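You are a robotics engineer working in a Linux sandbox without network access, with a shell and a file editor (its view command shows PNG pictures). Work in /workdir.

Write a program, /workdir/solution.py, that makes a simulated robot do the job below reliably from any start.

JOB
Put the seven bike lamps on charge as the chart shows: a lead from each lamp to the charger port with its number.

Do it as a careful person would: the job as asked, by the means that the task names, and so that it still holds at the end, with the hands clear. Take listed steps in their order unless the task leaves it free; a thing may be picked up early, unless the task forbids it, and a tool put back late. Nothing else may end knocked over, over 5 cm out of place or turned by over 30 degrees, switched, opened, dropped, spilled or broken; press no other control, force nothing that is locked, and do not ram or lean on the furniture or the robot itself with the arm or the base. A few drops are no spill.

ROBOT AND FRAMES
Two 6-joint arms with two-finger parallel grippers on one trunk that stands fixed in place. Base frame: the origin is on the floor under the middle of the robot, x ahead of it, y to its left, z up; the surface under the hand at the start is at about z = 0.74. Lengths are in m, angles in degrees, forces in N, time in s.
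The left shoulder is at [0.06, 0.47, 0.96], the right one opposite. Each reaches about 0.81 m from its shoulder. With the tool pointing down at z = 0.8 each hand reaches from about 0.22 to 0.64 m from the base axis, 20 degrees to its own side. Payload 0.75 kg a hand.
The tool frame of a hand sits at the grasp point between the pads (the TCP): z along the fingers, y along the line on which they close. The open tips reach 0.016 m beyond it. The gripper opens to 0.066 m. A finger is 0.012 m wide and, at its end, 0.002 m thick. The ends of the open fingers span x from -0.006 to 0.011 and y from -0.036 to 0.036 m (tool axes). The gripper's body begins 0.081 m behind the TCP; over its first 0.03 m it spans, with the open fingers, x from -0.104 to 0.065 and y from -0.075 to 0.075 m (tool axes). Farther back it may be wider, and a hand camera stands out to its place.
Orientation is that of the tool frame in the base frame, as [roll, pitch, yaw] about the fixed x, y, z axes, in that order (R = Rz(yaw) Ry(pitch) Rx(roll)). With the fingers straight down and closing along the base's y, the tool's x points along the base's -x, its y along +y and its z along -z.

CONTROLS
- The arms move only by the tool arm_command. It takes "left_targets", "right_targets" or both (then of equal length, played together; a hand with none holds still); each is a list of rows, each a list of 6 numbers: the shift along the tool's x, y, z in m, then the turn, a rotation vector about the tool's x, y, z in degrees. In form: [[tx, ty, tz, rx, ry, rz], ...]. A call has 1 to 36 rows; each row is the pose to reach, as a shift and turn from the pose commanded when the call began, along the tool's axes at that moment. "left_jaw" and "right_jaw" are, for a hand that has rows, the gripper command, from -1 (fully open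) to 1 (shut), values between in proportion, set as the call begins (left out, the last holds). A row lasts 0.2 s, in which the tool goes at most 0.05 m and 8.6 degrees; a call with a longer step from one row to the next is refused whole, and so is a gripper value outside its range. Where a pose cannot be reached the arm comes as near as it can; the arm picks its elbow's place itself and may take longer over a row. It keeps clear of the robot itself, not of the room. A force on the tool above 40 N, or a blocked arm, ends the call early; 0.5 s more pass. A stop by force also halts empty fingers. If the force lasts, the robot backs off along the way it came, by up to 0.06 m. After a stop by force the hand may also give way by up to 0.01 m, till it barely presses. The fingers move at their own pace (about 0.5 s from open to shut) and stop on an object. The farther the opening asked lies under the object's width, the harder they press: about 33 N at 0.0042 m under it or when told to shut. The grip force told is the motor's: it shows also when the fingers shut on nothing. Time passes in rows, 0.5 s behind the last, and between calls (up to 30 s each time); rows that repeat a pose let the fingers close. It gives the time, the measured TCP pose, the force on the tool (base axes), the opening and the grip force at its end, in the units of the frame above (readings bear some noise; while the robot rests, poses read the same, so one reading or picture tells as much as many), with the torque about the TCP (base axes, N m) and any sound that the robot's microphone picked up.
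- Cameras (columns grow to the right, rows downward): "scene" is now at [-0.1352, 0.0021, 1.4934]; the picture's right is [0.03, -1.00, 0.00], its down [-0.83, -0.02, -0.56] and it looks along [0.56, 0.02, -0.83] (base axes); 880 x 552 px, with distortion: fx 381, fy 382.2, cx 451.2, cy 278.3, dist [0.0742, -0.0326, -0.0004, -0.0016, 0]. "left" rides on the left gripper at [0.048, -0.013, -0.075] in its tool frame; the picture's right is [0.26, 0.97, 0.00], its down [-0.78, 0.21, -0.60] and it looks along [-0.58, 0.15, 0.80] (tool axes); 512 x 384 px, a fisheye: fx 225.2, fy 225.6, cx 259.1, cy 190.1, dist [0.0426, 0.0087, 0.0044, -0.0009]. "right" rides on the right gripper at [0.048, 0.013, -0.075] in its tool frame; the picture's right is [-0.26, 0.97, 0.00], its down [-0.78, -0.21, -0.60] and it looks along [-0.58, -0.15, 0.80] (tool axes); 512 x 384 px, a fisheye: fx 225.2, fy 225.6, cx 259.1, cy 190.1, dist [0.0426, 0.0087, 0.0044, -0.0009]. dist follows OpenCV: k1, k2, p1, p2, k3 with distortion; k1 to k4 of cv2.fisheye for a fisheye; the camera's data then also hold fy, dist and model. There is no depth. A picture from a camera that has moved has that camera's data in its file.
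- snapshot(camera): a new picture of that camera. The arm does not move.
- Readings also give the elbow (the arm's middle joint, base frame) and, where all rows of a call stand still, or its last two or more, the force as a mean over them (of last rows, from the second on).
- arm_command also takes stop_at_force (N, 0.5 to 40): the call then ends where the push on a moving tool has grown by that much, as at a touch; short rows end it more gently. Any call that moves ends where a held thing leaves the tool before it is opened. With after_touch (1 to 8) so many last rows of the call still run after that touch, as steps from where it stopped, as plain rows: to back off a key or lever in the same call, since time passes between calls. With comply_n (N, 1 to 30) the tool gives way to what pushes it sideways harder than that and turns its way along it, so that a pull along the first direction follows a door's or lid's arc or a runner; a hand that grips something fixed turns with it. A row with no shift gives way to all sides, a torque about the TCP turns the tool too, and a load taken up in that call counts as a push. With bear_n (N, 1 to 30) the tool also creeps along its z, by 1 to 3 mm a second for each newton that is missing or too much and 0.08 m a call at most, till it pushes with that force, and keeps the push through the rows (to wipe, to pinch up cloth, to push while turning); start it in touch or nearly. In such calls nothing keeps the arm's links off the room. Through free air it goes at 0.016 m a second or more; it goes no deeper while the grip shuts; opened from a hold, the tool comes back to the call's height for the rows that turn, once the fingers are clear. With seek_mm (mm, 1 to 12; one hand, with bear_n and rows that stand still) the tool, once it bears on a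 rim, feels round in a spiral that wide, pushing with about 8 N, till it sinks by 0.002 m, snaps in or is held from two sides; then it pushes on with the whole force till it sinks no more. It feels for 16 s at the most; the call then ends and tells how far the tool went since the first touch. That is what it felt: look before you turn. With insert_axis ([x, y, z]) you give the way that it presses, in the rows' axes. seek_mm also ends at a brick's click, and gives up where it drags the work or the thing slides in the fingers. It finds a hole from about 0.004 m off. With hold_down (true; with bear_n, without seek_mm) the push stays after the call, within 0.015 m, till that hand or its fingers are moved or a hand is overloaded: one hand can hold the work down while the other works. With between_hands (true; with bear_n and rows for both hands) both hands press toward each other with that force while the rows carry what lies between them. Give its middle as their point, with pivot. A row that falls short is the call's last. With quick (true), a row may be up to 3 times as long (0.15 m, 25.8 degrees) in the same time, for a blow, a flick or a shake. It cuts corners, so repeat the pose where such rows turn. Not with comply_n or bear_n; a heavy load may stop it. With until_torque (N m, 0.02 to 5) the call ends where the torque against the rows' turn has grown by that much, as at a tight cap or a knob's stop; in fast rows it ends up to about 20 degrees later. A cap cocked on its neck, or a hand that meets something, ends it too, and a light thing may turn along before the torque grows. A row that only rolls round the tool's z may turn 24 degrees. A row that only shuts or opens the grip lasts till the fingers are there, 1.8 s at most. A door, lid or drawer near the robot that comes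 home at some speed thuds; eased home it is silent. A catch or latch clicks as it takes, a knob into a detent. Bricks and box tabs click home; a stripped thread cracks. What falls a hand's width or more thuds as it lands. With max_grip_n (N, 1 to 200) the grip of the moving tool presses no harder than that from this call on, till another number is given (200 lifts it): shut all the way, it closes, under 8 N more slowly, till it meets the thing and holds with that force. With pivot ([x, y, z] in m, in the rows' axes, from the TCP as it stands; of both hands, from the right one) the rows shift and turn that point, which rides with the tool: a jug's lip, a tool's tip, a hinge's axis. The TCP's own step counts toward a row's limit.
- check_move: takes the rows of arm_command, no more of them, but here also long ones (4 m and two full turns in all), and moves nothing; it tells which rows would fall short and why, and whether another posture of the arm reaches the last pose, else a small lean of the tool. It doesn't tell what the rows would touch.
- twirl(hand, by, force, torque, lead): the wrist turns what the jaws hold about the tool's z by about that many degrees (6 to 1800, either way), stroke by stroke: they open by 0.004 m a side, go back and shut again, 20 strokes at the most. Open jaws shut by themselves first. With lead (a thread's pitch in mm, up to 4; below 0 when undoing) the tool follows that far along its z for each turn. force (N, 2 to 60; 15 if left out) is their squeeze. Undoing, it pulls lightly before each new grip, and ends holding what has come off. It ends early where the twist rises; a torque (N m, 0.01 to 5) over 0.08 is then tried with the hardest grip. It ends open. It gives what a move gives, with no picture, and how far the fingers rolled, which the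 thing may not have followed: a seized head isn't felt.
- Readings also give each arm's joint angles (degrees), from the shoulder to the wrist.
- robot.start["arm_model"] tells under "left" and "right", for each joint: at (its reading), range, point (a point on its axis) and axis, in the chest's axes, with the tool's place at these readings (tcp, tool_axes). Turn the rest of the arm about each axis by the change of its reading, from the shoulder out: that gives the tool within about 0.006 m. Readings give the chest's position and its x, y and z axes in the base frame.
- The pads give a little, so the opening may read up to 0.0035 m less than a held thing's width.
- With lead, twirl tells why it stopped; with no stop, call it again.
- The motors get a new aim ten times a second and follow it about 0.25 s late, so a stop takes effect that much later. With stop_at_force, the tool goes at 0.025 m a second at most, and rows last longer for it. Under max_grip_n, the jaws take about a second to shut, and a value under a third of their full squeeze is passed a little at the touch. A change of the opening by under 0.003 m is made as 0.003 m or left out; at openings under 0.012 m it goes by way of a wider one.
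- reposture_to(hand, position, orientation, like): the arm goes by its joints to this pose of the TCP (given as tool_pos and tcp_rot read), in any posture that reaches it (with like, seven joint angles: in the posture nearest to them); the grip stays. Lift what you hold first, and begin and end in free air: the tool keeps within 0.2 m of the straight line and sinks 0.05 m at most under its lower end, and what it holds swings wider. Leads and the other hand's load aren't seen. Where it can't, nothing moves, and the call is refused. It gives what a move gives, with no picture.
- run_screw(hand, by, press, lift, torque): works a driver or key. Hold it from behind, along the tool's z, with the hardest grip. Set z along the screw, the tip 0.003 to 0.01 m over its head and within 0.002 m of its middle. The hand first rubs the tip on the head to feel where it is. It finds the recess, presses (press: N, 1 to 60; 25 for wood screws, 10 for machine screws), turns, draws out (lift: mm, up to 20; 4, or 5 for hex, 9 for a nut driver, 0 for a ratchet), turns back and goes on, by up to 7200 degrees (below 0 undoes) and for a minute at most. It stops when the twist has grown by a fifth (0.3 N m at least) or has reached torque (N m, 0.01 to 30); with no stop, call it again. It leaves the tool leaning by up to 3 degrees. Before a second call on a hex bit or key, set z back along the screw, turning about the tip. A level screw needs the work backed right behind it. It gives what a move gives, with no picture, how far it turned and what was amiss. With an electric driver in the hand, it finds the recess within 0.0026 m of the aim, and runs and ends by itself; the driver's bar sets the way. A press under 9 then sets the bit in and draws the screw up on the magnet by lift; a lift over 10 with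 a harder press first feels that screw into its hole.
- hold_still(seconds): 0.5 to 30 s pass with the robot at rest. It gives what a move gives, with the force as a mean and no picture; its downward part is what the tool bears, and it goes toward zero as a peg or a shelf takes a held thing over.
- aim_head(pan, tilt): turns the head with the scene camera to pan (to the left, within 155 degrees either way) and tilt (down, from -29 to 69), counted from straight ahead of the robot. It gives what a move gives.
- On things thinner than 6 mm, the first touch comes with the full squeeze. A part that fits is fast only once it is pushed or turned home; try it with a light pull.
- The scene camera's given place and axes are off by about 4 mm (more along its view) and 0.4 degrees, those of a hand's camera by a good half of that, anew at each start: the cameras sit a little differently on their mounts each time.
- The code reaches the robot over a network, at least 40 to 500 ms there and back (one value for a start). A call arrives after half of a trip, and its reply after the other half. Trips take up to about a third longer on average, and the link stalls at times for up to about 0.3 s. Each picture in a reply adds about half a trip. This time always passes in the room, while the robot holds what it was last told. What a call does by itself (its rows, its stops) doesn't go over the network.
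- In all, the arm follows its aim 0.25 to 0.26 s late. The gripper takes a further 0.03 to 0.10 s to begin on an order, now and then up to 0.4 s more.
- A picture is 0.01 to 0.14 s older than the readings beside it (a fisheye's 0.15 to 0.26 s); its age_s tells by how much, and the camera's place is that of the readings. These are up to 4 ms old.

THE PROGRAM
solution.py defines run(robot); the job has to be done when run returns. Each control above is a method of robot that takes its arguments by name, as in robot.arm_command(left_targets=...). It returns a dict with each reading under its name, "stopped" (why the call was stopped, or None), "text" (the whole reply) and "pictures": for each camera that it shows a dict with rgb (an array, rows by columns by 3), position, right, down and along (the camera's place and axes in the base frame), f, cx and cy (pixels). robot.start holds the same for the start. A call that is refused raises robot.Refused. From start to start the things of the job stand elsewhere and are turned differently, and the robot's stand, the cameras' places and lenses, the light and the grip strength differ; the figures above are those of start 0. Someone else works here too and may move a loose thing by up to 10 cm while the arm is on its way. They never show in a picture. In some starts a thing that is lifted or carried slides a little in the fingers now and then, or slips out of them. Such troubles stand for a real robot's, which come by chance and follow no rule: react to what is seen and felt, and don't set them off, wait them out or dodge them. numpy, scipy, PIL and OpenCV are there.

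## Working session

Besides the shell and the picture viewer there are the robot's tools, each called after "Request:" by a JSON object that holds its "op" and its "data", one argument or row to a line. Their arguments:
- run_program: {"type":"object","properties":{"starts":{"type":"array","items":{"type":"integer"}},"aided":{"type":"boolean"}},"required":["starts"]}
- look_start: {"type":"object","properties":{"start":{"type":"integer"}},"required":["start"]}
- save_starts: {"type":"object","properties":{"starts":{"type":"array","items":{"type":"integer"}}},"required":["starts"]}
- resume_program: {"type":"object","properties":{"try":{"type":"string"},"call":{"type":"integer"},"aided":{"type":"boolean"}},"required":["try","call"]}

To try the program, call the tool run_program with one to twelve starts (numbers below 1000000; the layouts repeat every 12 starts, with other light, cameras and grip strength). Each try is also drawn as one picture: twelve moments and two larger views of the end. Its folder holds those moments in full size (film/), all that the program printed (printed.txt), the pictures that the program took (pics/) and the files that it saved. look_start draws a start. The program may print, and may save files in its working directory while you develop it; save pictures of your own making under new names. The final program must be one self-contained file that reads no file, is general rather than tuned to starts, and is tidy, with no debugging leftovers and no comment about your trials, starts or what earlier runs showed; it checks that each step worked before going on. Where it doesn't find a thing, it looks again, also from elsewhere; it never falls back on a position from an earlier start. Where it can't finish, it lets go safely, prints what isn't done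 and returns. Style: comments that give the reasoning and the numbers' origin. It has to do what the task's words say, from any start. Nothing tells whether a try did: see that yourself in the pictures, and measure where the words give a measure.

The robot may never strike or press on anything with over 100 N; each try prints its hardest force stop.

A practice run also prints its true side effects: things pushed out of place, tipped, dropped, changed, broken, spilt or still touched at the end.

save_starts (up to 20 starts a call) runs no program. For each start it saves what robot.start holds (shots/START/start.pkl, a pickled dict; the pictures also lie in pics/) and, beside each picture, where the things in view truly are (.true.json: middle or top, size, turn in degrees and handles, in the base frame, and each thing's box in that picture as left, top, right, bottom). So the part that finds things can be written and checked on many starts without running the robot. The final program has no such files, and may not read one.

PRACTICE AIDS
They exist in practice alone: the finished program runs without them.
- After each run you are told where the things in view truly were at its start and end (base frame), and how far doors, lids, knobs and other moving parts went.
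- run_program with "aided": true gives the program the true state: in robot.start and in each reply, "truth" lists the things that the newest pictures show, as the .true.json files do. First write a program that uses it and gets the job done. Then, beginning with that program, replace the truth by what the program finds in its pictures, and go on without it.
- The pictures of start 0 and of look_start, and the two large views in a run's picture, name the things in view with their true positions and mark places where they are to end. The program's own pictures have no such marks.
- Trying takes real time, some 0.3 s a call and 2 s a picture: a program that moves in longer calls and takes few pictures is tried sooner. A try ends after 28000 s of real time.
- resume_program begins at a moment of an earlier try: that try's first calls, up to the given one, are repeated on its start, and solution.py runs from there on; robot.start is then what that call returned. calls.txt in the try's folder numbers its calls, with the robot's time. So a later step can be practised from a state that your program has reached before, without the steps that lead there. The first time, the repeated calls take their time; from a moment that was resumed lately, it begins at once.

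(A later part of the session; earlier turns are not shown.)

```bash
cd /workdir; cat src/1_geometry.py src/2_outlines.py
```

```text
"""Put seven bike lamps on charge: a lead from each lamp to the charger port with its number.

The chart asks for black leads at the black lamps, white leads at the red ones, and the wide plugs in the charger, pushed home.

1. The station (charger and lamps) is found in the scene camera's picture.
2. A socket forgives about 1 mm, while an arm is off by up to 20. So each arm is calibrated against the station's sockets and
   digits in its own camera, and again in every later picture that shows some of them.
3. The plugs are found by their outlines and paired into leads; each lamp's label is matched to a port's digit.
4. Lead by lead, in an order that keeps the loose plugs uncovered, each end is gripped, measured in the fingers, felt into its
   socket and driven home. A lead that is in the way or out of reach is lifted till it hangs free, and laid down elsewhere.
5. All fourteen plugs are looked over, and any that stands out is pushed again.

Lengths are in m, angles in degrees and forces in N, unless marked MM. A pose is (position, rotation matrix); a place on the
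table is [x, y, heading]. The sizes of station, plugs and fingers are measured from the cameras' pictures. The weights in the
costs are set by judgement, on a scale on which 1 is a slight drawback and 10 a likely failure.
"""
import collections
import contextlib
import copy
import functools
import itertools
import re
import types

import cv2
import numpy as np
from scipy.optimize import least_squares, linear_sum_assignment
from scipy.spatial.transform import Rotation

#DEVLIB
N = dev.start_number(); LIMIT = 5700  #DEV
VAR = {}  #DEV
MM = 1e-3
TABLE = 0.74  # the table's height, from the robot's description
UP = np.array([0.0, 0.0, 1.0])

# ---------------------------------------------------------------- geometry
def turn(axis, degrees):
    c, s = np.cos(np.radians(degrees)), np.sin(np.radians(degrees))
    return np.array({'x': [[1, 0, 0], [0, c, -s], [0, s, c]],
                     'y': [[c, 0, s], [0, 1, 0], [-s, 0, c]],
                     'z': [[c, -s, 0], [s, c, 0], [0, 0, 1]]}[axis])

def from_rotvec(degrees):
    return cv2.Rodrigues(np.radians(np.asarray(degrees, float)))[0]

def to_rotvec(R):
    return Rotation.from_matrix(R).as_rotvec(degrees=True)

def nearest_rotation(matrix):
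    u, _, vt = np.linalg.svd(matrix)
    return u @ vt

def attitude(heading, lean):
    """The tool with its fingers down, leaning forward by `lean`, and closing across `heading`."""
    return turn('z', heading) @ turn('y', -lean) @ np.diag([-1.0, 1.0, -1.0])

def between(poses, step, degrees):
    """Poses along the straight legs through `poses` (the first left out), no farther apart than given."""
    for (pa, Ra), (pb, Rb) in zip(poses, poses[1:]):
        swing = to_rotvec(Ra.T @ Rb)
        n = int(max(1, np.ceil(np.linalg.norm(pb - pa) / step), np.ceil(np.linalg.norm(swing) / degrees)))
        for i in range(1, n + 1):
            yield pa + (pb - pa) * i / n, Ra @ from_rotvec(swing * i / n)

def heading_vector(heading):
    return turn('z', heading)[:, 0]

def wrap(degrees):
    return (degrees + 180.0) % 360.0 - 180.0

# The arm's dimensions, from robot.start['arm_model']. The upper arm is cranked: the elbow lies CRANK degrees off its axis.
SHOULDER = {'left': np.array([0.06, 0.47, 0.96]), 'right': np.array([0.06, -0.47, 0.96])}
UPPER_ARM, CRANK, FOREARM, WRIST = 0.306, 11.31, 0.300, 0.200

def forward(side, q):
    """The tool's pose for the six joint angles `q`: waist, shoulder, elbow, and the wrist's roll, pitch and roll."""
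    base = turn('z', q[0])
    elbow = SHOULDER[side] + base @ turn('y', q[1] + CRANK)[:, 2] * UPPER_ARM
    fore = base @ turn('y', q[1] + q[2])
    R = fore @ turn('z', q[3]) @ turn('y', q[4]) @ turn('z', q[5])
    return elbow + fore[:, 2] * FOREARM + R[:, 2] * WRIST, R

def inverse(side, p, R):
    """The joint angles for a pose, with the elbow up. The three wrist axes meet in a point, which the first three joints
    place."""
    w = p - R[:, 2] * WRIST - SHOULDER[side]
    azimuth = np.degrees(np.arctan2(w[1], w[0]))
    e = np.arccos(np.clip((w @ w - UPPER_ARM ** 2 - FOREARM ** 2) / (2 * UPPER_ARM * FOREARM), -1, 1))
    s = np.arctan2(np.hypot(w[0], w[1]), w[2]) - np.arctan2(FOREARM * np.sin(e), UPPER_ARM + FOREARM * np.cos(e))
    e, s = np.degrees(e), np.degrees(s)
    M = (turn('z', azimuth) @ turn('y', s + e)).T @ R
    wrist = np.degrees([np.arctan2(M[1, 2], M[0, 2]), np.arccos(np.clip(M[2, 2], -1, 1)), np.arctan2(M[2, 1], -M[2, 0])])
    return np.r_[azimuth, s - CRANK, e + CRANK, wrist]

class Camera:
    """A picture with its lens and its place. `clear` is 1 where it shows the room. `shade[white]` is an image in which a plug of
    that colour is darker than the table; for white ones it is the least of the three colours, which saturates last."""
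    def __init__(self, picture):
        self.rgb = picture['rgb']
        self.grey = self.rgb.astype(np.float32).mean(2)
        self.shade = {False: cv2.GaussianBlur(self.grey, (0, 0), 0.6), True: -cv2.GaussianBlur(self.rgb.min(2).astype(np.float32), (0, 0), 0.6)}
        self.brightest = np.percentile(-self.shade[True], 99.9)
        self.clear = np.ones_like(self.grey)
        self.p = np.array(picture['position'], float)
        self.R = nearest_rotation(np.array([picture['right'], picture['down'], picture['along']], float).T)
        self.f = np.array([picture['f'], picture['fy']])
        self.c = np.array([picture['cx'], picture['cy']])
        self.k = np.array(picture['dist'], float)
        self.fisheye = picture['model'] == 'fisheye'

    def placed(self, p, R):
        """The same picture, as taken from another pose."""
        other = copy.copy(self)
        other.p, other.R = p, R
        return other

    def _lens(self, X):
        """From the camera's axes to pixels, by OpenCV's models."""
        k = self.k
        if self.fisheye:
            r = np.hypot(X[..., 0], X[..., 1]) + 1e-12
            t = np.arctan2(r, X[..., 2])
            t2 = t * t
            gain = t * (1 + t2 * (k[0] + t2 * (k[1] + t2 * (k[2] + t2 * k[3])))) / r
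            return X[..., :2] * gain[..., None] * self.f + self.c
        x, y = X[..., 0] / X[..., 2], X[..., 1] / X[..., 2]
        # Beyond the picture's corners (2.2) the polynomial would fold back into it.
        r2 = np.minimum(x * x + y * y, 2.2)
        gain = 1 + r2 * (k[0] + r2 * (k[1] + r2 * k[4]))
        return np.stack([x * gain + 2 * k[2] * x * y + k[3] * (r2 + 2 * x * x),
                         y * gain + k[2] * (r2 + 2 * y * y) + 2 * k[3] * x * y], -1) * self.f + self.c

    def project(self, P):
        return self._lens((np.asarray(P, float) - self.p) @ self.R)

    def rays(self, uv):
        uv = np.asarray(uv, float)
        m, k = (uv - self.c) / self.f, self.k
        if self.fisheye:
            d = np.linalg.norm(m, axis=-1) + 1e-12
            t = d
            for _ in range(10):
                t2 = t * t
                t = d / (1 + t2 * (k[0] + t2 * (k[1] + t2 * (k[2] + t2 * k[3]))))
            v = np.concatenate([m * (np.sin(t) / d)[..., None], np.cos(t)[..., None]], -1)
        else:
            v = np.concatenate([m, np.ones_like(m[..., :1])], -1)
            for _ in range(10):
                v[..., :2] += (uv - self._lens(v)) / self.f
        return v @ self.R.T

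    def on_plane(self, uv, point, normal):
        v = self.rays(uv)
        return self.p + v * (((point - self.p) @ normal) / (v @ normal))[..., None]

    def sample(self, P, image=None, outside=0):
        """The image's values at a 2-D grid of points in space."""
        uv = self.project(P).astype(np.float32)
        return cv2.remap(self.grey if image is None else image, uv[..., 0], uv[..., 1], cv2.INTER_LINEAR, borderValue=outside)

# ---------------------------------------------------------------- outlines
def silhouette(camera, solids, p, R):
    """About 110 points along the outline of a union of convex solids: (model points, outward normals in the picture, solid's
    index)."""
    hulls = []
    for cloud in solids:
        uv = camera.project(p + cloud @ R.T)
        ring = cv2.convexHull(uv.astype(np.float32), returnPoints=False)[:, 0]
        ring = np.r_[ring, ring[0]]
        side = np.diff(uv[ring], axis=0)
        length = np.linalg.norm(side, axis=1) + 1e-9
        hulls.append((cloud[ring], uv[ring], np.stack([side[:, 1], -side[:, 0]], 1) / length[:, None], np.r_[0, np.cumsum(length)]))
    spacing = sum(h[3][-1] for h in hulls) / 110
    parts = []
    for k, (corners, uv, normals, run) in enumerate(hulls):
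        s = np.arange(spacing / 2, run[-1], spacing)
        i = np.searchsorted(run, s) - 1
        t = ((s - run[i]) / (run[i + 1] - run[i]))[:, None]
        at = uv[i] + t * (uv[i + 1] - uv[i])
        free = np.ones(len(s), bool)
        for other in hulls[:k] + hulls[k + 1:]:
            free &= np.einsum('nma,ma->nm', at[:, None] - other[1][None, :-1], other[2]).max(1) > 0.8
        parts.append(((corners[i] + t * (corners[i + 1] - corners[i]))[free], normals[i][free], np.full(free.sum(), k)))
    return [np.concatenate(column) for column in zip(*parts)]

def fit_outline(camera, shade, outline, pose, guess, spread, rounds, faint, pull=0.01):
    """Pose numbers for which the outline runs from low `shade` inside to high outside, and how well it does (0 to 1). Cables
    cross the outline and give false edges, so this is a search by samples, which narrows round its best twentieth or so, rather
    than a descent. An edge counts fully once it is well above `faint`, so that one strong edge cannot outvote the rest; `pull`
    holds to the guess."""
    rng = np.random.default_rng(0)
    guess, spread = np.array(guess, float), np.array(spread, float)
    x, root = guess, np.diag(spread)
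    for round_ in range(rounds):
        if round_ % 2 == 0:
            points, normals, weights = outline(*pose(x))
            def pixels(x):
                p, R = pose(x)
                return camera.project(p + points @ R.T)
            x0, base = x, pixels(x)
            slope = np.stack([(pixels(x + d) - base).ravel() for d in np.diag(spread) * 0.1]) / (0.1 * spread[:, None])
            near = np.round(base + 4 * normals).astype(int).clip(0, np.array(shade.shape[::-1]) - 1)
            level = faint(np.percentile(np.abs(shade[near[:, 1], near[:, 0]]), 65))
        tries = np.vstack([x, x + rng.standard_normal((400 if round_ < 2 else 150, len(x))) @ root])
        uv = base + ((tries - x0) @ slope).reshape(len(tries), -1, 2)
        reach = np.clip(0.6 * np.linalg.norm(root @ slope) / np.sqrt(2 * len(base)), 1.0, 3.0)
        inner, outer = (cv2.remap(shade, (uv + s * reach * normals).astype(np.float32), None, cv2.INTER_LINEAR) for s in (-1, 1))
        edge = (outer - inner) / np.hypot(outer - inner, level)
        match = edge @ weights / weights.sum()
        best = np.argsort(pull * (((tries - guess) / spread) ** 2).sum(1) - match)[:20]
        rank = np.linspace(1, 0.1, 20) ** 2
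        x = rank @ tries[best] / rank.sum()
        root = np.linalg.cholesky(np.cov(tries[best].T) * 1.3 + 0.1 * root.T @ root).T
    return x, match[best[0]]

def finger_outline(gap):
    """Points (tool axes) on the edges of the last 25 mm of both fingers."""
    t = np.linspace(0, 1, 14)[:, None]
    rear, front = np.array([8.1, gap / 2 / MM + 0.1, 16.5]), np.array([-1.8, gap / 2 / MM - 0.2, 15.9])
    corners = [rear + 25 * np.array([0.2, 0.43, -1]), rear, front, front + 25 * np.array([-0.34, 0.09, -1])]
    edges = [a + (b - a) * (0.08 + 0.84 * t) for a, b in zip(corners, corners[1:])]
    return [edge * [1, side, 1] * MM for side in (1, -1) for edge in edges]

def find_mount(camera, gap):
    """`camera` is given in tool axes. The shift of its mount (mm) that puts the fingers where it sees them, and the match. The
    mount is off mostly along the view."""
    edges = finger_outline(gap)
    normals = []
    for k, edge in enumerate(edges):
        along = np.gradient(camera.project(edge), axis=0)
        normals.append((-1 if k < 3 else 1) * along[:, ::-1] * [1, -1] / np.linalg.norm(along, axis=1)[:, None])
    points, normals = np.vstack(edges), np.vstack(normals)
    shift, match = fit_outline(camera, cv2.GaussianBlur(camera.grey, (0, 0), 0.7), lambda p, R: (points, normals, np.ones(len(points))),
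                               lambda x: (-camera.R @ x * MM, np.eye(3)), [0, 0, 0], [1.6, 1.6, 3.5],
                               rounds=10, faint=lambda ground: 0.35 * ground + 2, pull=0.003)
    return camera.R @ shift, match

def finger_solids(gap):
    """Both fingers (tool axes), each as a wedge and the thicker root behind it."""
    wedge = [(8.1, 0, 16.4), (-1.8, 0, 16), (8.1, 1, 16.4), (-1.8, 1, 16), (21, 4, -50), (21, 28, -50), (-24, 4, -50), (-24, 9, -50)]
    root = [(x, y, z) for x, z in ((20, -38), (26, -43), (29, -50), (29, -80), (-30, -80), (-22, -50)) for y in (5, 28)]
    return [(np.array(solid) + [0, gap / 2 / MM, 0]) * [1, side, 1] * MM for solid in (wedge, root) for side in (1, -1)]

def cover(camera, solids, p, R, grow):
    """The pixels that the solids hide, widened by `grow` pixels."""
    mask = np.zeros(camera.grey.shape, np.uint8)
    for cloud in solids:
        # The fisheye bends long edges, so a solid with few corners gets their midpoints too.
        points = (cloud[:, None] + cloud[None]).reshape(-1, 3) / 2 if len(cloud) < 20 else cloud
        ring = cv2.convexHull(np.round(camera.project(p + points @ R.T) * 16).astype(np.int32))
        cv2.fillConvexPoly(mask, ring, 1, shift=4)
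    return cv2.dilate(mask, cv2.getStructuringElement(cv2.MORPH_ELLIPSE, (2 * grow + 1,) * 2))

def open_view(camera, gap):
    """1 where a hand's picture shows the room, 0 on its fingers and outside the fisheye's circle."""
    v, u = np.indices(camera.grey.shape)
    inside = np.hypot(u - camera.c[0], v - camera.c[1]) < 1.12 * camera.f[0]
    return (inside & (cover(camera, finger_solids(gap), np.zeros(3), np.eye(3), 1) == 0)).astype(np.float32)
```

```bash
cd /workdir; cat src/3_station.py src/4_plugs.py
```

```text
# ---------------------------------------------------------------- station
# The station's axes: origin on the table under the middle port, x into the sockets, y to the left. All sockets lie in the plane x
# = 0. Sockets 0 to 6 are the ports 1 to 7; 7 to 10 are the black lamps and 11 to 13 the red ones, from left to right. A mark is a
# dark patch in that plane: a socket, or the digit over a port (its centre of ink).
PORT_Z, LAMP_Z = 30 * MM, 52 * MM
PORTS = np.array([[0, (3 - k) * 32 * MM, PORT_Z] for k in range(7)])
LAMPS = np.array([[0, y * MM, LAMP_Z] for y in (360, 300, 240, 180, -180, -240, -300)])
DIGITS = PORTS + np.array([[0, y, z] for y, z in ((.2, 18.7), (.5, 19), (-.5, 19.3), (-.5, 19.2), (.2, 19.6), (.4, 19.1), (-.2, 21.1))]) * MM
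MARKS = np.vstack([PORTS, LAMPS, DIGITS])
MARK_SIZE = np.array([[13, 5.5]] * 7 + [[5.5, 5.5]] * 4 + [[9.5, 4]] * 3 + [[10, 14]] * 7) * MM

class Station:
    def __init__(self, x, y, heading):
        self.origin, self.heading = np.array([x, y, TABLE]), heading
        self.R = turn('z', heading)
        self.inward = self.R[:, 0]

    def world(self, local):
        return self.origin + np.asarray(local, float) @ self.R.T

    def local(self, world):
        return (np.asarray(world, float) - self.origin) @ self.R

def dark_marks(camera, station, margin, step=0.5 * MM):
    """The dark patches of a mark's size in the station's face, looked for `margin` beyond it: rows of [column, row, width,
    height]. The picture is laid flat on the face first, so that sizes are true and the centres free of perspective."""
    Y, Z = np.meshgrid(np.arange(-0.33 - margin, 0.39 + margin, step), np.arange(0.016 - margin, 0.070 + margin, step))
    face = camera.sample(station.world(np.stack([np.zeros_like(Y), Y, Z], -1)))
    size = int(10 * MM / step) | 1
    ground = cv2.morphologyEx(face, cv2.MORPH_CLOSE, np.ones((size, size), np.uint8))
    shade = face / np.maximum(ground, 1)
    # A mark has under 0.62 of the brightness round it.
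    count, labels, stats, _ = cv2.connectedComponentsWithStats(((shade < 0.62) & (ground > 35)).astype(np.uint8))
    found = []
    for i in range(1, count):
        x, y, w, h, area = stats[i]
        if not (2 * MM < w * step < 19 * MM and 1.5 * MM < h * step < 21 * MM):
            continue
        box = np.s_[max(y - 5, 0):y + h + 5, max(x - 5, 0):x + w + 5]
        blob = (labels[box] == i).astype(np.uint8)
        rim = cv2.dilate(blob, np.ones((5, 5), np.uint8))
        ring = cv2.dilate(rim, np.ones((3, 3), np.uint8)) > rim
        # One that touches another dark thing, such as a cable or a finger, has no true centre.
        if np.percentile(face[box][ring], 8) < 0.62 * np.median(ground[box][blob > 0]):
            continue
        weight = rim * np.clip(0.85 - shade[box], 0, 0.5)
        centre = [0, (weight * Y[box]).sum() / weight.sum(), (weight * Z[box]).sum() / weight.sum()]
        found.append(np.r_[camera.project(station.world(centre)), w * step, h * step])
    return np.array(found).reshape(-1, 4)

def find_station(camera):
    """The station in the scene camera's picture, and a score: each of the 14 sockets adds up to 1, each red lamp 1.5."""
    step, across = 2 * MM, np.array([0, MM, 0])
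    X, Y = np.meshgrid(np.arange(0.36, 0.80, step), np.arange(-0.55, 0.60, step), indexing='ij')
    ground = cv2.morphologyEx(camera.grey, cv2.MORPH_CLOSE, np.ones((5, 5), np.uint8))
    shade = 1 - camera.grey / np.maximum(ground, 40)
    rgb = camera.rgb.astype(np.float32)
    red = np.clip((rgb[..., 0] - rgb[..., 1:].max(2) - 15) / 40, 0, 1)
    # Dark sockets with light between them; the red lamps' tops tell that row from the rows of print near it.
    tops = LAMPS[4:] + [50 * MM, 0, 14 * MM]
    probes = [(shade, 1, PORTS), (shade, 1, LAMPS), (shade, -1, PORTS - 10 * MM * UP), (red, 1.5, tops)]
    for side in (across, -across):
        probes += [(shade, -0.5, PORTS + 16 * side), (shade, -0.5, LAMPS + 10 * side), (red, -0.75, tops + 30 * side)]
    layers = [(weight * camera.sample(np.stack([X, Y, np.full_like(X, TABLE + points[0, 2])], -1), image), points) for image, weight, points in probes]
    best = (-np.inf,)
    for heading, scale in itertools.product(np.arange(-15, 15.1, 1.0), (0.97, 0.985, 1, 1.015, 1.03)):
        score = sum(cv2.warpAffine(layer, np.float32([[1, 0, -y / step], [0, 1, -x / step]]), X.shape[::-1])
                    for layer, points in layers for x, y, _ in scale * points @ turn('z', heading).T)
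        i = np.unravel_index(score.argmax(), score.shape)
        best = max(best, (score[i], X[i], Y[i], heading, scale))

    # From the grid's best cell on, make the picture as dark as it gets at the sockets.
    smooth, steps = cv2.GaussianBlur(shade, (0, 0), 0.7), np.array([MM, MM, 0.2, 0.003])
    def lightness(s):
        return 1 - camera.sample(Station(*s[:3]).world(PORTS[3] + (MARKS[None, :14] - PORTS[3]) * s[3]), smooth)[0].astype(float)
    def slopes(s):
        return np.stack([(lightness(s + d) - lightness(s - d)) / (2 * d.sum()) for d in np.diag(steps)], 1)
    x, y, heading, scale = least_squares(lightness, best[1:], slopes, x_scale=steps).x
    # A row that looks too long is nearer than the camera's given tilt makes it.
    return Station(*(camera.p[:2] + ([x, y] - camera.p[:2]) / scale), heading), best[0]

class Numbers:
    """Keeps the sharpest view of each lamp's label and each port's digit, and matches them. Both are in the same type, the label
    1.37 times as large, so no digit has to be known by its shape."""
    def __init__(self, station):
        v, u = np.mgrid[23:-24:-1, 18:-19:-1] * 0.5 * MM
        labels = [lamp + np.stack([21 * MM + 1.37 * v, 1.37 * u, 14 * MM + 0 * u], -1) for lamp in LAMPS]
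        digits = [port + np.stack([0 * u, u, 19.3 * MM + v], -1)[6:-6, 6:-6] for port in PORTS]
        self.grids = [station.world(grid) for grid in labels + digits]
        self.patches, self.sharpness = [None] * 14, np.zeros(14)

    def see(self, camera):
        for k, grid in enumerate(self.grids):
            a, b, c = camera.project(grid[[15, 16, 15], [12, 12, 13]])
            sharpness = np.linalg.svd([b - a, c - a])[1][1]
            if sharpness > self.sharpness[k] and camera.sample(grid[4:-4, 5:-5], camera.clear).min() > 0.5:
                self.patches[k], self.sharpness[k] = cv2.GaussianBlur(camera.sample(grid), (0, 0), 1.0), sharpness

    def read(self):
        """The port of each lamp, and the lamps whose match is in doubt: weak, or better with another port."""
        match = np.array([[0 if label is None or digit is None else cv2.matchTemplate(label, digit, cv2.TM_CCOEFF_NORMED).max()
                           for digit in self.patches[7:]] for label in self.patches[:7]])
        ports = linear_sum_assignment(-match)[1]
        return ports, [k for k, port in enumerate(ports) if match[k, port] < max(0.75, match[k].max())]

# ---------------------------------------------------------------- plugs
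def block(length, width, height, radius):
    """Points on a box with rounded edges (sizes in mm)."""
    a = np.radians([0, 30, 60, 90])
    octant = np.array([[np.cos(u) * np.cos(v), np.sin(u) * np.cos(v), np.sin(v)] for v in a[:3] for u in a] + [[0, 0, 1]])
    signs = np.array(list(itertools.product((1, -1), repeat=3)))
    return (signs[:, None] * (np.array([length, width, height]) / 2 - radius + radius * octant)).reshape(-1, 3) * MM

def drum(*rings):
    """Points on a body of revolution about x, from (x, diameter) rings in mm."""
    a = np.radians(np.arange(0, 360, 15))
    return np.vstack([np.c_[np.full(len(a), x), d / 2 * np.cos(a), d / 2 * np.sin(a)] for x, d in rings]) * MM

BODY = 26 * MM  # the length of every plug's body

class Kind:
    """A plug's shape: the body round the origin, the metal tongue ahead of it along x, and behind it the sleeve and a bit of
    cable. `wall` is half the height of the body's upright sides."""
    def __init__(self, name, white, width, height, tongue):
        self.name, self.white = name, white
        self.width, self.height, self.tongue = width * MM, height * MM, tongue * MM
        self.wall = (2 if width == height else height / 2 - 1) * MM
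        self.tip = np.array([BODY / 2 + self.tongue, 0, 0])
        body = (drum((-13, width - 1), (-12.5, width), (12.5, width), (13, width - 1)) if width == height
                else block(26.4, width, height, 1.7))
        self.nose = block(2 * tongue, width * 0.67, 4.5, 0.5) + [BODY / 2, 0, 0]
        self.solids = [body, drum((-13, 7.6), (-23, 5.6)), drum((-23, 3.6), (-29, 3.6))]
        self.on_edge = Kind(name, white, height, width, tongue) if width > height else None

    def fits(self, gap):
        """Whether the fingers' opening is that of this plug held by its sides; the pads give by 1.3 mm."""
        return abs(gap + 1.3 * MM - self.width) < 0.9 * MM

BLACK_WIDE, ROUND = Kind('black wide', False, 18, 10, 9), Kind('round', False, 11.8, 11.8, 9.5)
WHITE_WIDE, SMALL = Kind('white wide', True, 18, 10, 9), Kind('small flat', True, 13, 9, 7)
KINDS = (BLACK_WIDE, ROUND, WHITE_WIDE, SMALL)
MATE = {BLACK_WIDE: ROUND, ROUND: BLACK_WIDE, WHITE_WIDE: SMALL, SMALL: WHITE_WIDE}  # the plug at the lead's other end

def lying(kind, place):
    """The pose of a plug that lies flat on the table."""
    return np.array([place[0], place[1], TABLE + kind.height / 2]), turn('z', place[2])

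def faintness(camera, white, ground):
    """The step in brightness under which an edge counts for little: a shadow's slope, or noise. White on a bright table has only
    the room that is left below the picture's brightest."""
    return np.clip(0.4 * (camera.brightest - ground), 3, 0.09 * ground + 3) if white else 0.18 * ground + 2

def fit_plug(camera, kind, pose, guess, spread, rounds=7):
    """Pose numbers of a plug, and how well the picture bears its outline out (0 to 1)."""
    def outline(p, R):
        points, normals, _ = silhouette(camera, kind.solids, p, R)
        return points, normals, camera.sample((p + points @ R.T)[None], camera.clear)[0] + 1e-4
    return fit_outline(camera, camera.shade[kind.white], outline, pose, guess, spread, rounds,
                       faint=functools.partial(faintness, camera, kind.white))

def fit_lying(camera, kind, place, spread=(3 * MM, 3 * MM, 9), rounds=7):
    return fit_plug(camera, kind, functools.partial(lying, kind), place, spread, rounds)

def resting(kind, x):
    """The pose of a plug that its cable props up or has rolled over, from [x, y, heading, pitch, roll]."""
    R = turn('z', x[2]) @ turn('y', x[3]) @ turn('x', x[4])
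    return np.array([x[0], x[1], TABLE - min((solid @ R[2]).min() for solid in (kind.solids[0], kind.nose))]), R

def fit_resting(camera, kind, place):
    starts = itertools.product((0, 18), (0, 45, 90, -45) if kind.on_edge else (0,))
    return max((fit_plug(camera, kind, functools.partial(resting, kind), [*place, *tilt], (2.5 * MM, 2.5 * MM, 6, 8, 15), 10)
                for tilt in starts), key=lambda fit: fit[1])

def table_level(camera, image, p, R):
    """The table's brightness round a plug, with the black cables that cross there left out."""
    around = p + np.array([(30 * np.cos(a), 24 * np.sin(a), -5) for a in np.arange(0, 6.2, 0.2)]) * MM @ R.T
    ring = np.r_[camera.sample(around[None], image)[camera.sample(around[None], camera.clear) > 0.5], 1]
    return np.percentile(ring[ring >= 0.7 * np.percentile(ring, 85)], 60)

def surface(camera, kind, place):
    """What a plug's surface adds to the credit of its outline, for bare table between two cables has that outline too. A white
    plug and its sleeve are brighter than the table; a black one is dark, and even along its length."""
    (p, R), level, half = lying(kind, place), np.abs(camera.shade[kind.white]), kind.width / 2 - 2.5 * MM
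    table = table_level(camera, level, p, R)
    body = camera.sample(p + np.array([[(x * MM, y, 0) for y in np.linspace(-half, half, 5)] for x in range(-10, 11, 2)]) @ R.T, level)
    tail = np.median(camera.sample(p + np.outer(np.arange(-27, -13, 2) * MM, R[:, 0])[None], level))
    if kind.white:
        body, tail = (np.array([np.percentile(body, 25), tail]) - table) / faintness(camera, True, table)
        return -np.clip(0.35 * (1.6 - body), 0, 0.5) - np.clip(0.2 * (0.8 - tail), 0, 0.15)
    uneven = np.abs(np.diff(body, axis=0)).mean() / table
    return np.clip(0.11 - 6.8 * uneven, -0.2, 0.06) - 0.5 * np.clip(min(np.median(body), tail) / table - 0.6, 0, 1)

def credit(camera, kind, place):
    """How sure it is that such a plug lies there (0 to 1; a plug in plain view has over 0.75, and little else reaches 0.68). It
    must be grey, and front, back, both sides and sleeve must each show an edge. A view from far aside counts for less."""
    p, R = lying(kind, place)
    def look(local, image):
        return camera.sample((p + np.array(local, float) * MM @ R.T)[None], image)[0]
    rgb, table = np.median(look([(x, 0, 3) for x in range(-10, 11, 4)], camera.rgb), axis=0), table_level(camera, camera.grey, p, R)
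    hidden = look([(x, y, 0) for x in (-29, 0, 22) for y in (-7, 7)], camera.clear).min() < 0.5
    if hidden or np.ptp(rgb) > 0.25 * rgb.max() + 12 or (rgb.mean() > table + 2) != kind.white:
        return 0.0
    points, normals, solid = silhouette(camera, kind.solids, p, R)
    uv, shade = camera.project(p + points @ R.T), camera.shade[kind.white]
    def level(at):
        return cv2.remap(shade, at[None].astype(np.float32), None, cv2.INTER_LINEAR)[0]
    nose = np.diff(camera.project(p + np.outer([0, kind.tongue + 2 * MM], R[:, 0])), axis=0)[0]
    facing, body, left = normals @ nose / np.linalg.norm(nose), solid == 0, points[:, 1] > 0
    inner, outer = np.minimum(level(uv - 0.4 * normals), level(uv - 1.2 * normals)), level(uv + 1.2 * normals)
    outer = np.where(facing > 0.7, np.maximum(outer, level(uv + nose)), outer)
    edge = (outer - inner) / np.hypot(outer - inner, faintness(camera, kind.white, table))
    sides = body & (np.abs(facing) < 0.7)
    means = np.array([edge[part].mean() for part in (body & (facing > 0.7), body & (facing < -0.7), sides & left, sides & ~left, ~body)
                      if part.sum() > 1])
    slant = np.linalg.norm((p - camera.p)[:2]) / (camera.p[2] - p[2])
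    return 0.65 * means.mean() + 0.35 * means.min() - 0.3 * max(slant - 0.75, 0) + surface(camera, kind, place)

class TopView:
    """A hand's picture laid flat at the plugs' mid-height, on a grid in the base's x and y. A cell is about a pixel; the margin
    holds a plug's half length. `seen` is the clear table between the robot's plate (x = 0.19) and the station."""
    STEP, MARGIN, TILE = 1.4 * MM, 23, 50

    def __init__(self, camera, station):
        self.camera, span = camera, 1.1 * (camera.p[2] - TABLE)
        run = np.arange(-span - 0.11, span + 0.11, self.STEP)
        X, Y = np.meshgrid(camera.p[0] + run, camera.p[1] + run, indexing='ij')
        self.points = np.stack([X, Y, np.full_like(X, TABLE + 5 * MM)], -1)
        self.clear = camera.sample(self.points, camera.clear) > 0.99
        self.seen = (cv2.erode(self.clear.astype(np.uint8), np.ones((15, 15))) > 0) \
            & (np.hypot(X - camera.p[0], Y - camera.p[1]) < span) & (station.local(self.points)[..., 0] < 0) & (X > 0.19)

    def slopes(self, white):
        """The direction of the brightness's slope in each cell, shortened where it is faint."""
        level = cv2.GaussianBlur(self.camera.sample(self.points, self.camera.shade[white]), (0, 0), 0.6)
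        slope = np.stack(np.gradient(level), -1) * 2.2 * self.clear[..., None]
        faint = faintness(self.camera, white, cv2.blur(np.abs(level), (41, 41)))
        return slope / np.hypot(np.linalg.norm(slope, axis=2), faint)[..., None]

    def search(self, kind):
        """For each cell the best agreement of the slopes with the plug's outline, and the heading that gives it. Seen from aside
        the walls widen the outline, so it is made anew for each tile."""
        best, heading = np.zeros(self.seen.shape, np.float32), np.zeros(self.seen.shape)
        slopes, m, tile = self.slopes(kind.white), self.MARGIN, self.TILE
        from_above = types.SimpleNamespace(project=lambda P: P[:, :2] / MM)
        points, normals, solid = (column[::2] for column in silhouette(from_above, kind.solids, np.zeros(3), np.eye(3)))
        wall = np.where(solid == 0, kind.wall, 0)[:, None]
        compass = np.array([heading_vector(10 * k)[:2] for k in range(36)], np.float32)
        facing = (normals @ compass.T).argmax(1)
        rows, columns = np.nonzero(self.seen)
        for i, j in itertools.product(range(rows.min(), rows.max(), tile), range(columns.min(), columns.max(), tile)):
            box = np.s_[i:i + tile, j:j + tile]
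            if not self.seen[box].any():
                continue
            ray = self.points[i + tile // 2, j + tile // 2] - self.camera.p
            slant = -ray[:2] / ray[2]
            along = np.tensordot(compass, slopes[i - m:i + tile + m, j - m:j + tile + m], (1, 2))
            windows = np.lib.stride_tricks.sliding_window_view(along, (tile, tile), (1, 2))
            scores = []
            for k in range(36):
                out = (facing + k) % 36
                at = points[:, :2] @ turn('z', 10 * k)[:2, :2].T + np.sign(compass[out] @ slant)[:, None] * wall * slant
                scores.append(windows[(out, *np.round(at / self.STEP + m).astype(int).T)].mean(0))
            best[box], heading[box] = np.max(scores, 0), 10 * np.argmax(scores, 0)
        return best * self.seen, heading

Sighting = collections.namedtuple('Sighting', 'kind place credit')

def sighting(camera, kind, place, on_edge=False):
    """A plug fitted near `place`. One on its edge is rare and gets less credit."""
    shape = kind.on_edge if on_edge else kind
    place, _ = fit_lying(camera, shape, place, (1.3 * MM, 1.3 * MM, 4), 4)
    return Sighting(kind, np.r_[place[:2], wrap(place[2])], credit(camera, shape, place) - 0.08 * on_edge)

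def find_plugs(camera, station):
    """The plugs that lie on the table in a hand's picture, each read as both kinds of its colour."""
    top, found = TopView(camera, station), []
    for kind in KINDS if top.seen.any() else ():
        best, heading = top.search(kind)
        for i, j in np.argwhere((best > 0.4) & (best == cv2.dilate(best, np.ones((11, 11))))):
            place = [*top.points[i, j, :2], heading[i, j]]
            if credit(camera, kind, place) > 0.15:
                found.append(sighting(camera, kind, place))
    found += [sighting(camera, MATE[one.kind], one.place) for one in distinct(found) if one.credit > 0.5]
    return [one for one in found if one.credit > 0.5]

def gather(found):
    """Sightings grouped by the thing that they are of, the best first. Half a wide plug passes for a narrow one, so width counts."""
    things = []
    for one in sorted(found, key=lambda one: -one.credit - 8 * one.kind.width):
        thing = next((thing for thing in things if np.linalg.norm(one.place[:2] - thing[0].place[:2]) < 11 * MM), None)
        if thing:
            thing.append(one)
        else:
            things.append([one])
    return things

def distinct(found):
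    return [thing[0] for thing in gather(found)]

def fit_held(camera, kind, held, spread):
    """The pose of a plug in the fingers, and the match. `camera` and the guess `held` are in tool axes; the spread is along,
    across, up (mm), pitch, yaw."""
    def pose(x):
        return held[0] + held[1] @ x[:3] * MM, held[1] @ turn('y', x[3]) @ turn('z', x[4])
    x, match = fit_plug(camera, kind, pose, np.zeros(5), spread, 10)
    log('   held', kind.name, 'match %.2f' % match, x)  #DEV
    return pose(x), match

def clutter(camera, own=0):
    """1 on the pixels of cables and plugs, but for those in the mask `own`. They have sharp edges, which shadows lack."""
    level = -camera.shade[True]
    fine, broad = (np.hypot(*np.gradient(cv2.GaussianBlur(level, (0, 0), blur))) for blur in (0.7, 2.5))
    edges = (fine - broad > 3 + 0.015 * level) * cv2.erode(camera.clear, np.ones((5, 5))) * (1 - own)
    return cv2.morphologyEx(edges.astype(np.float32), cv2.MORPH_CLOSE, np.ones((7, 7)))
```

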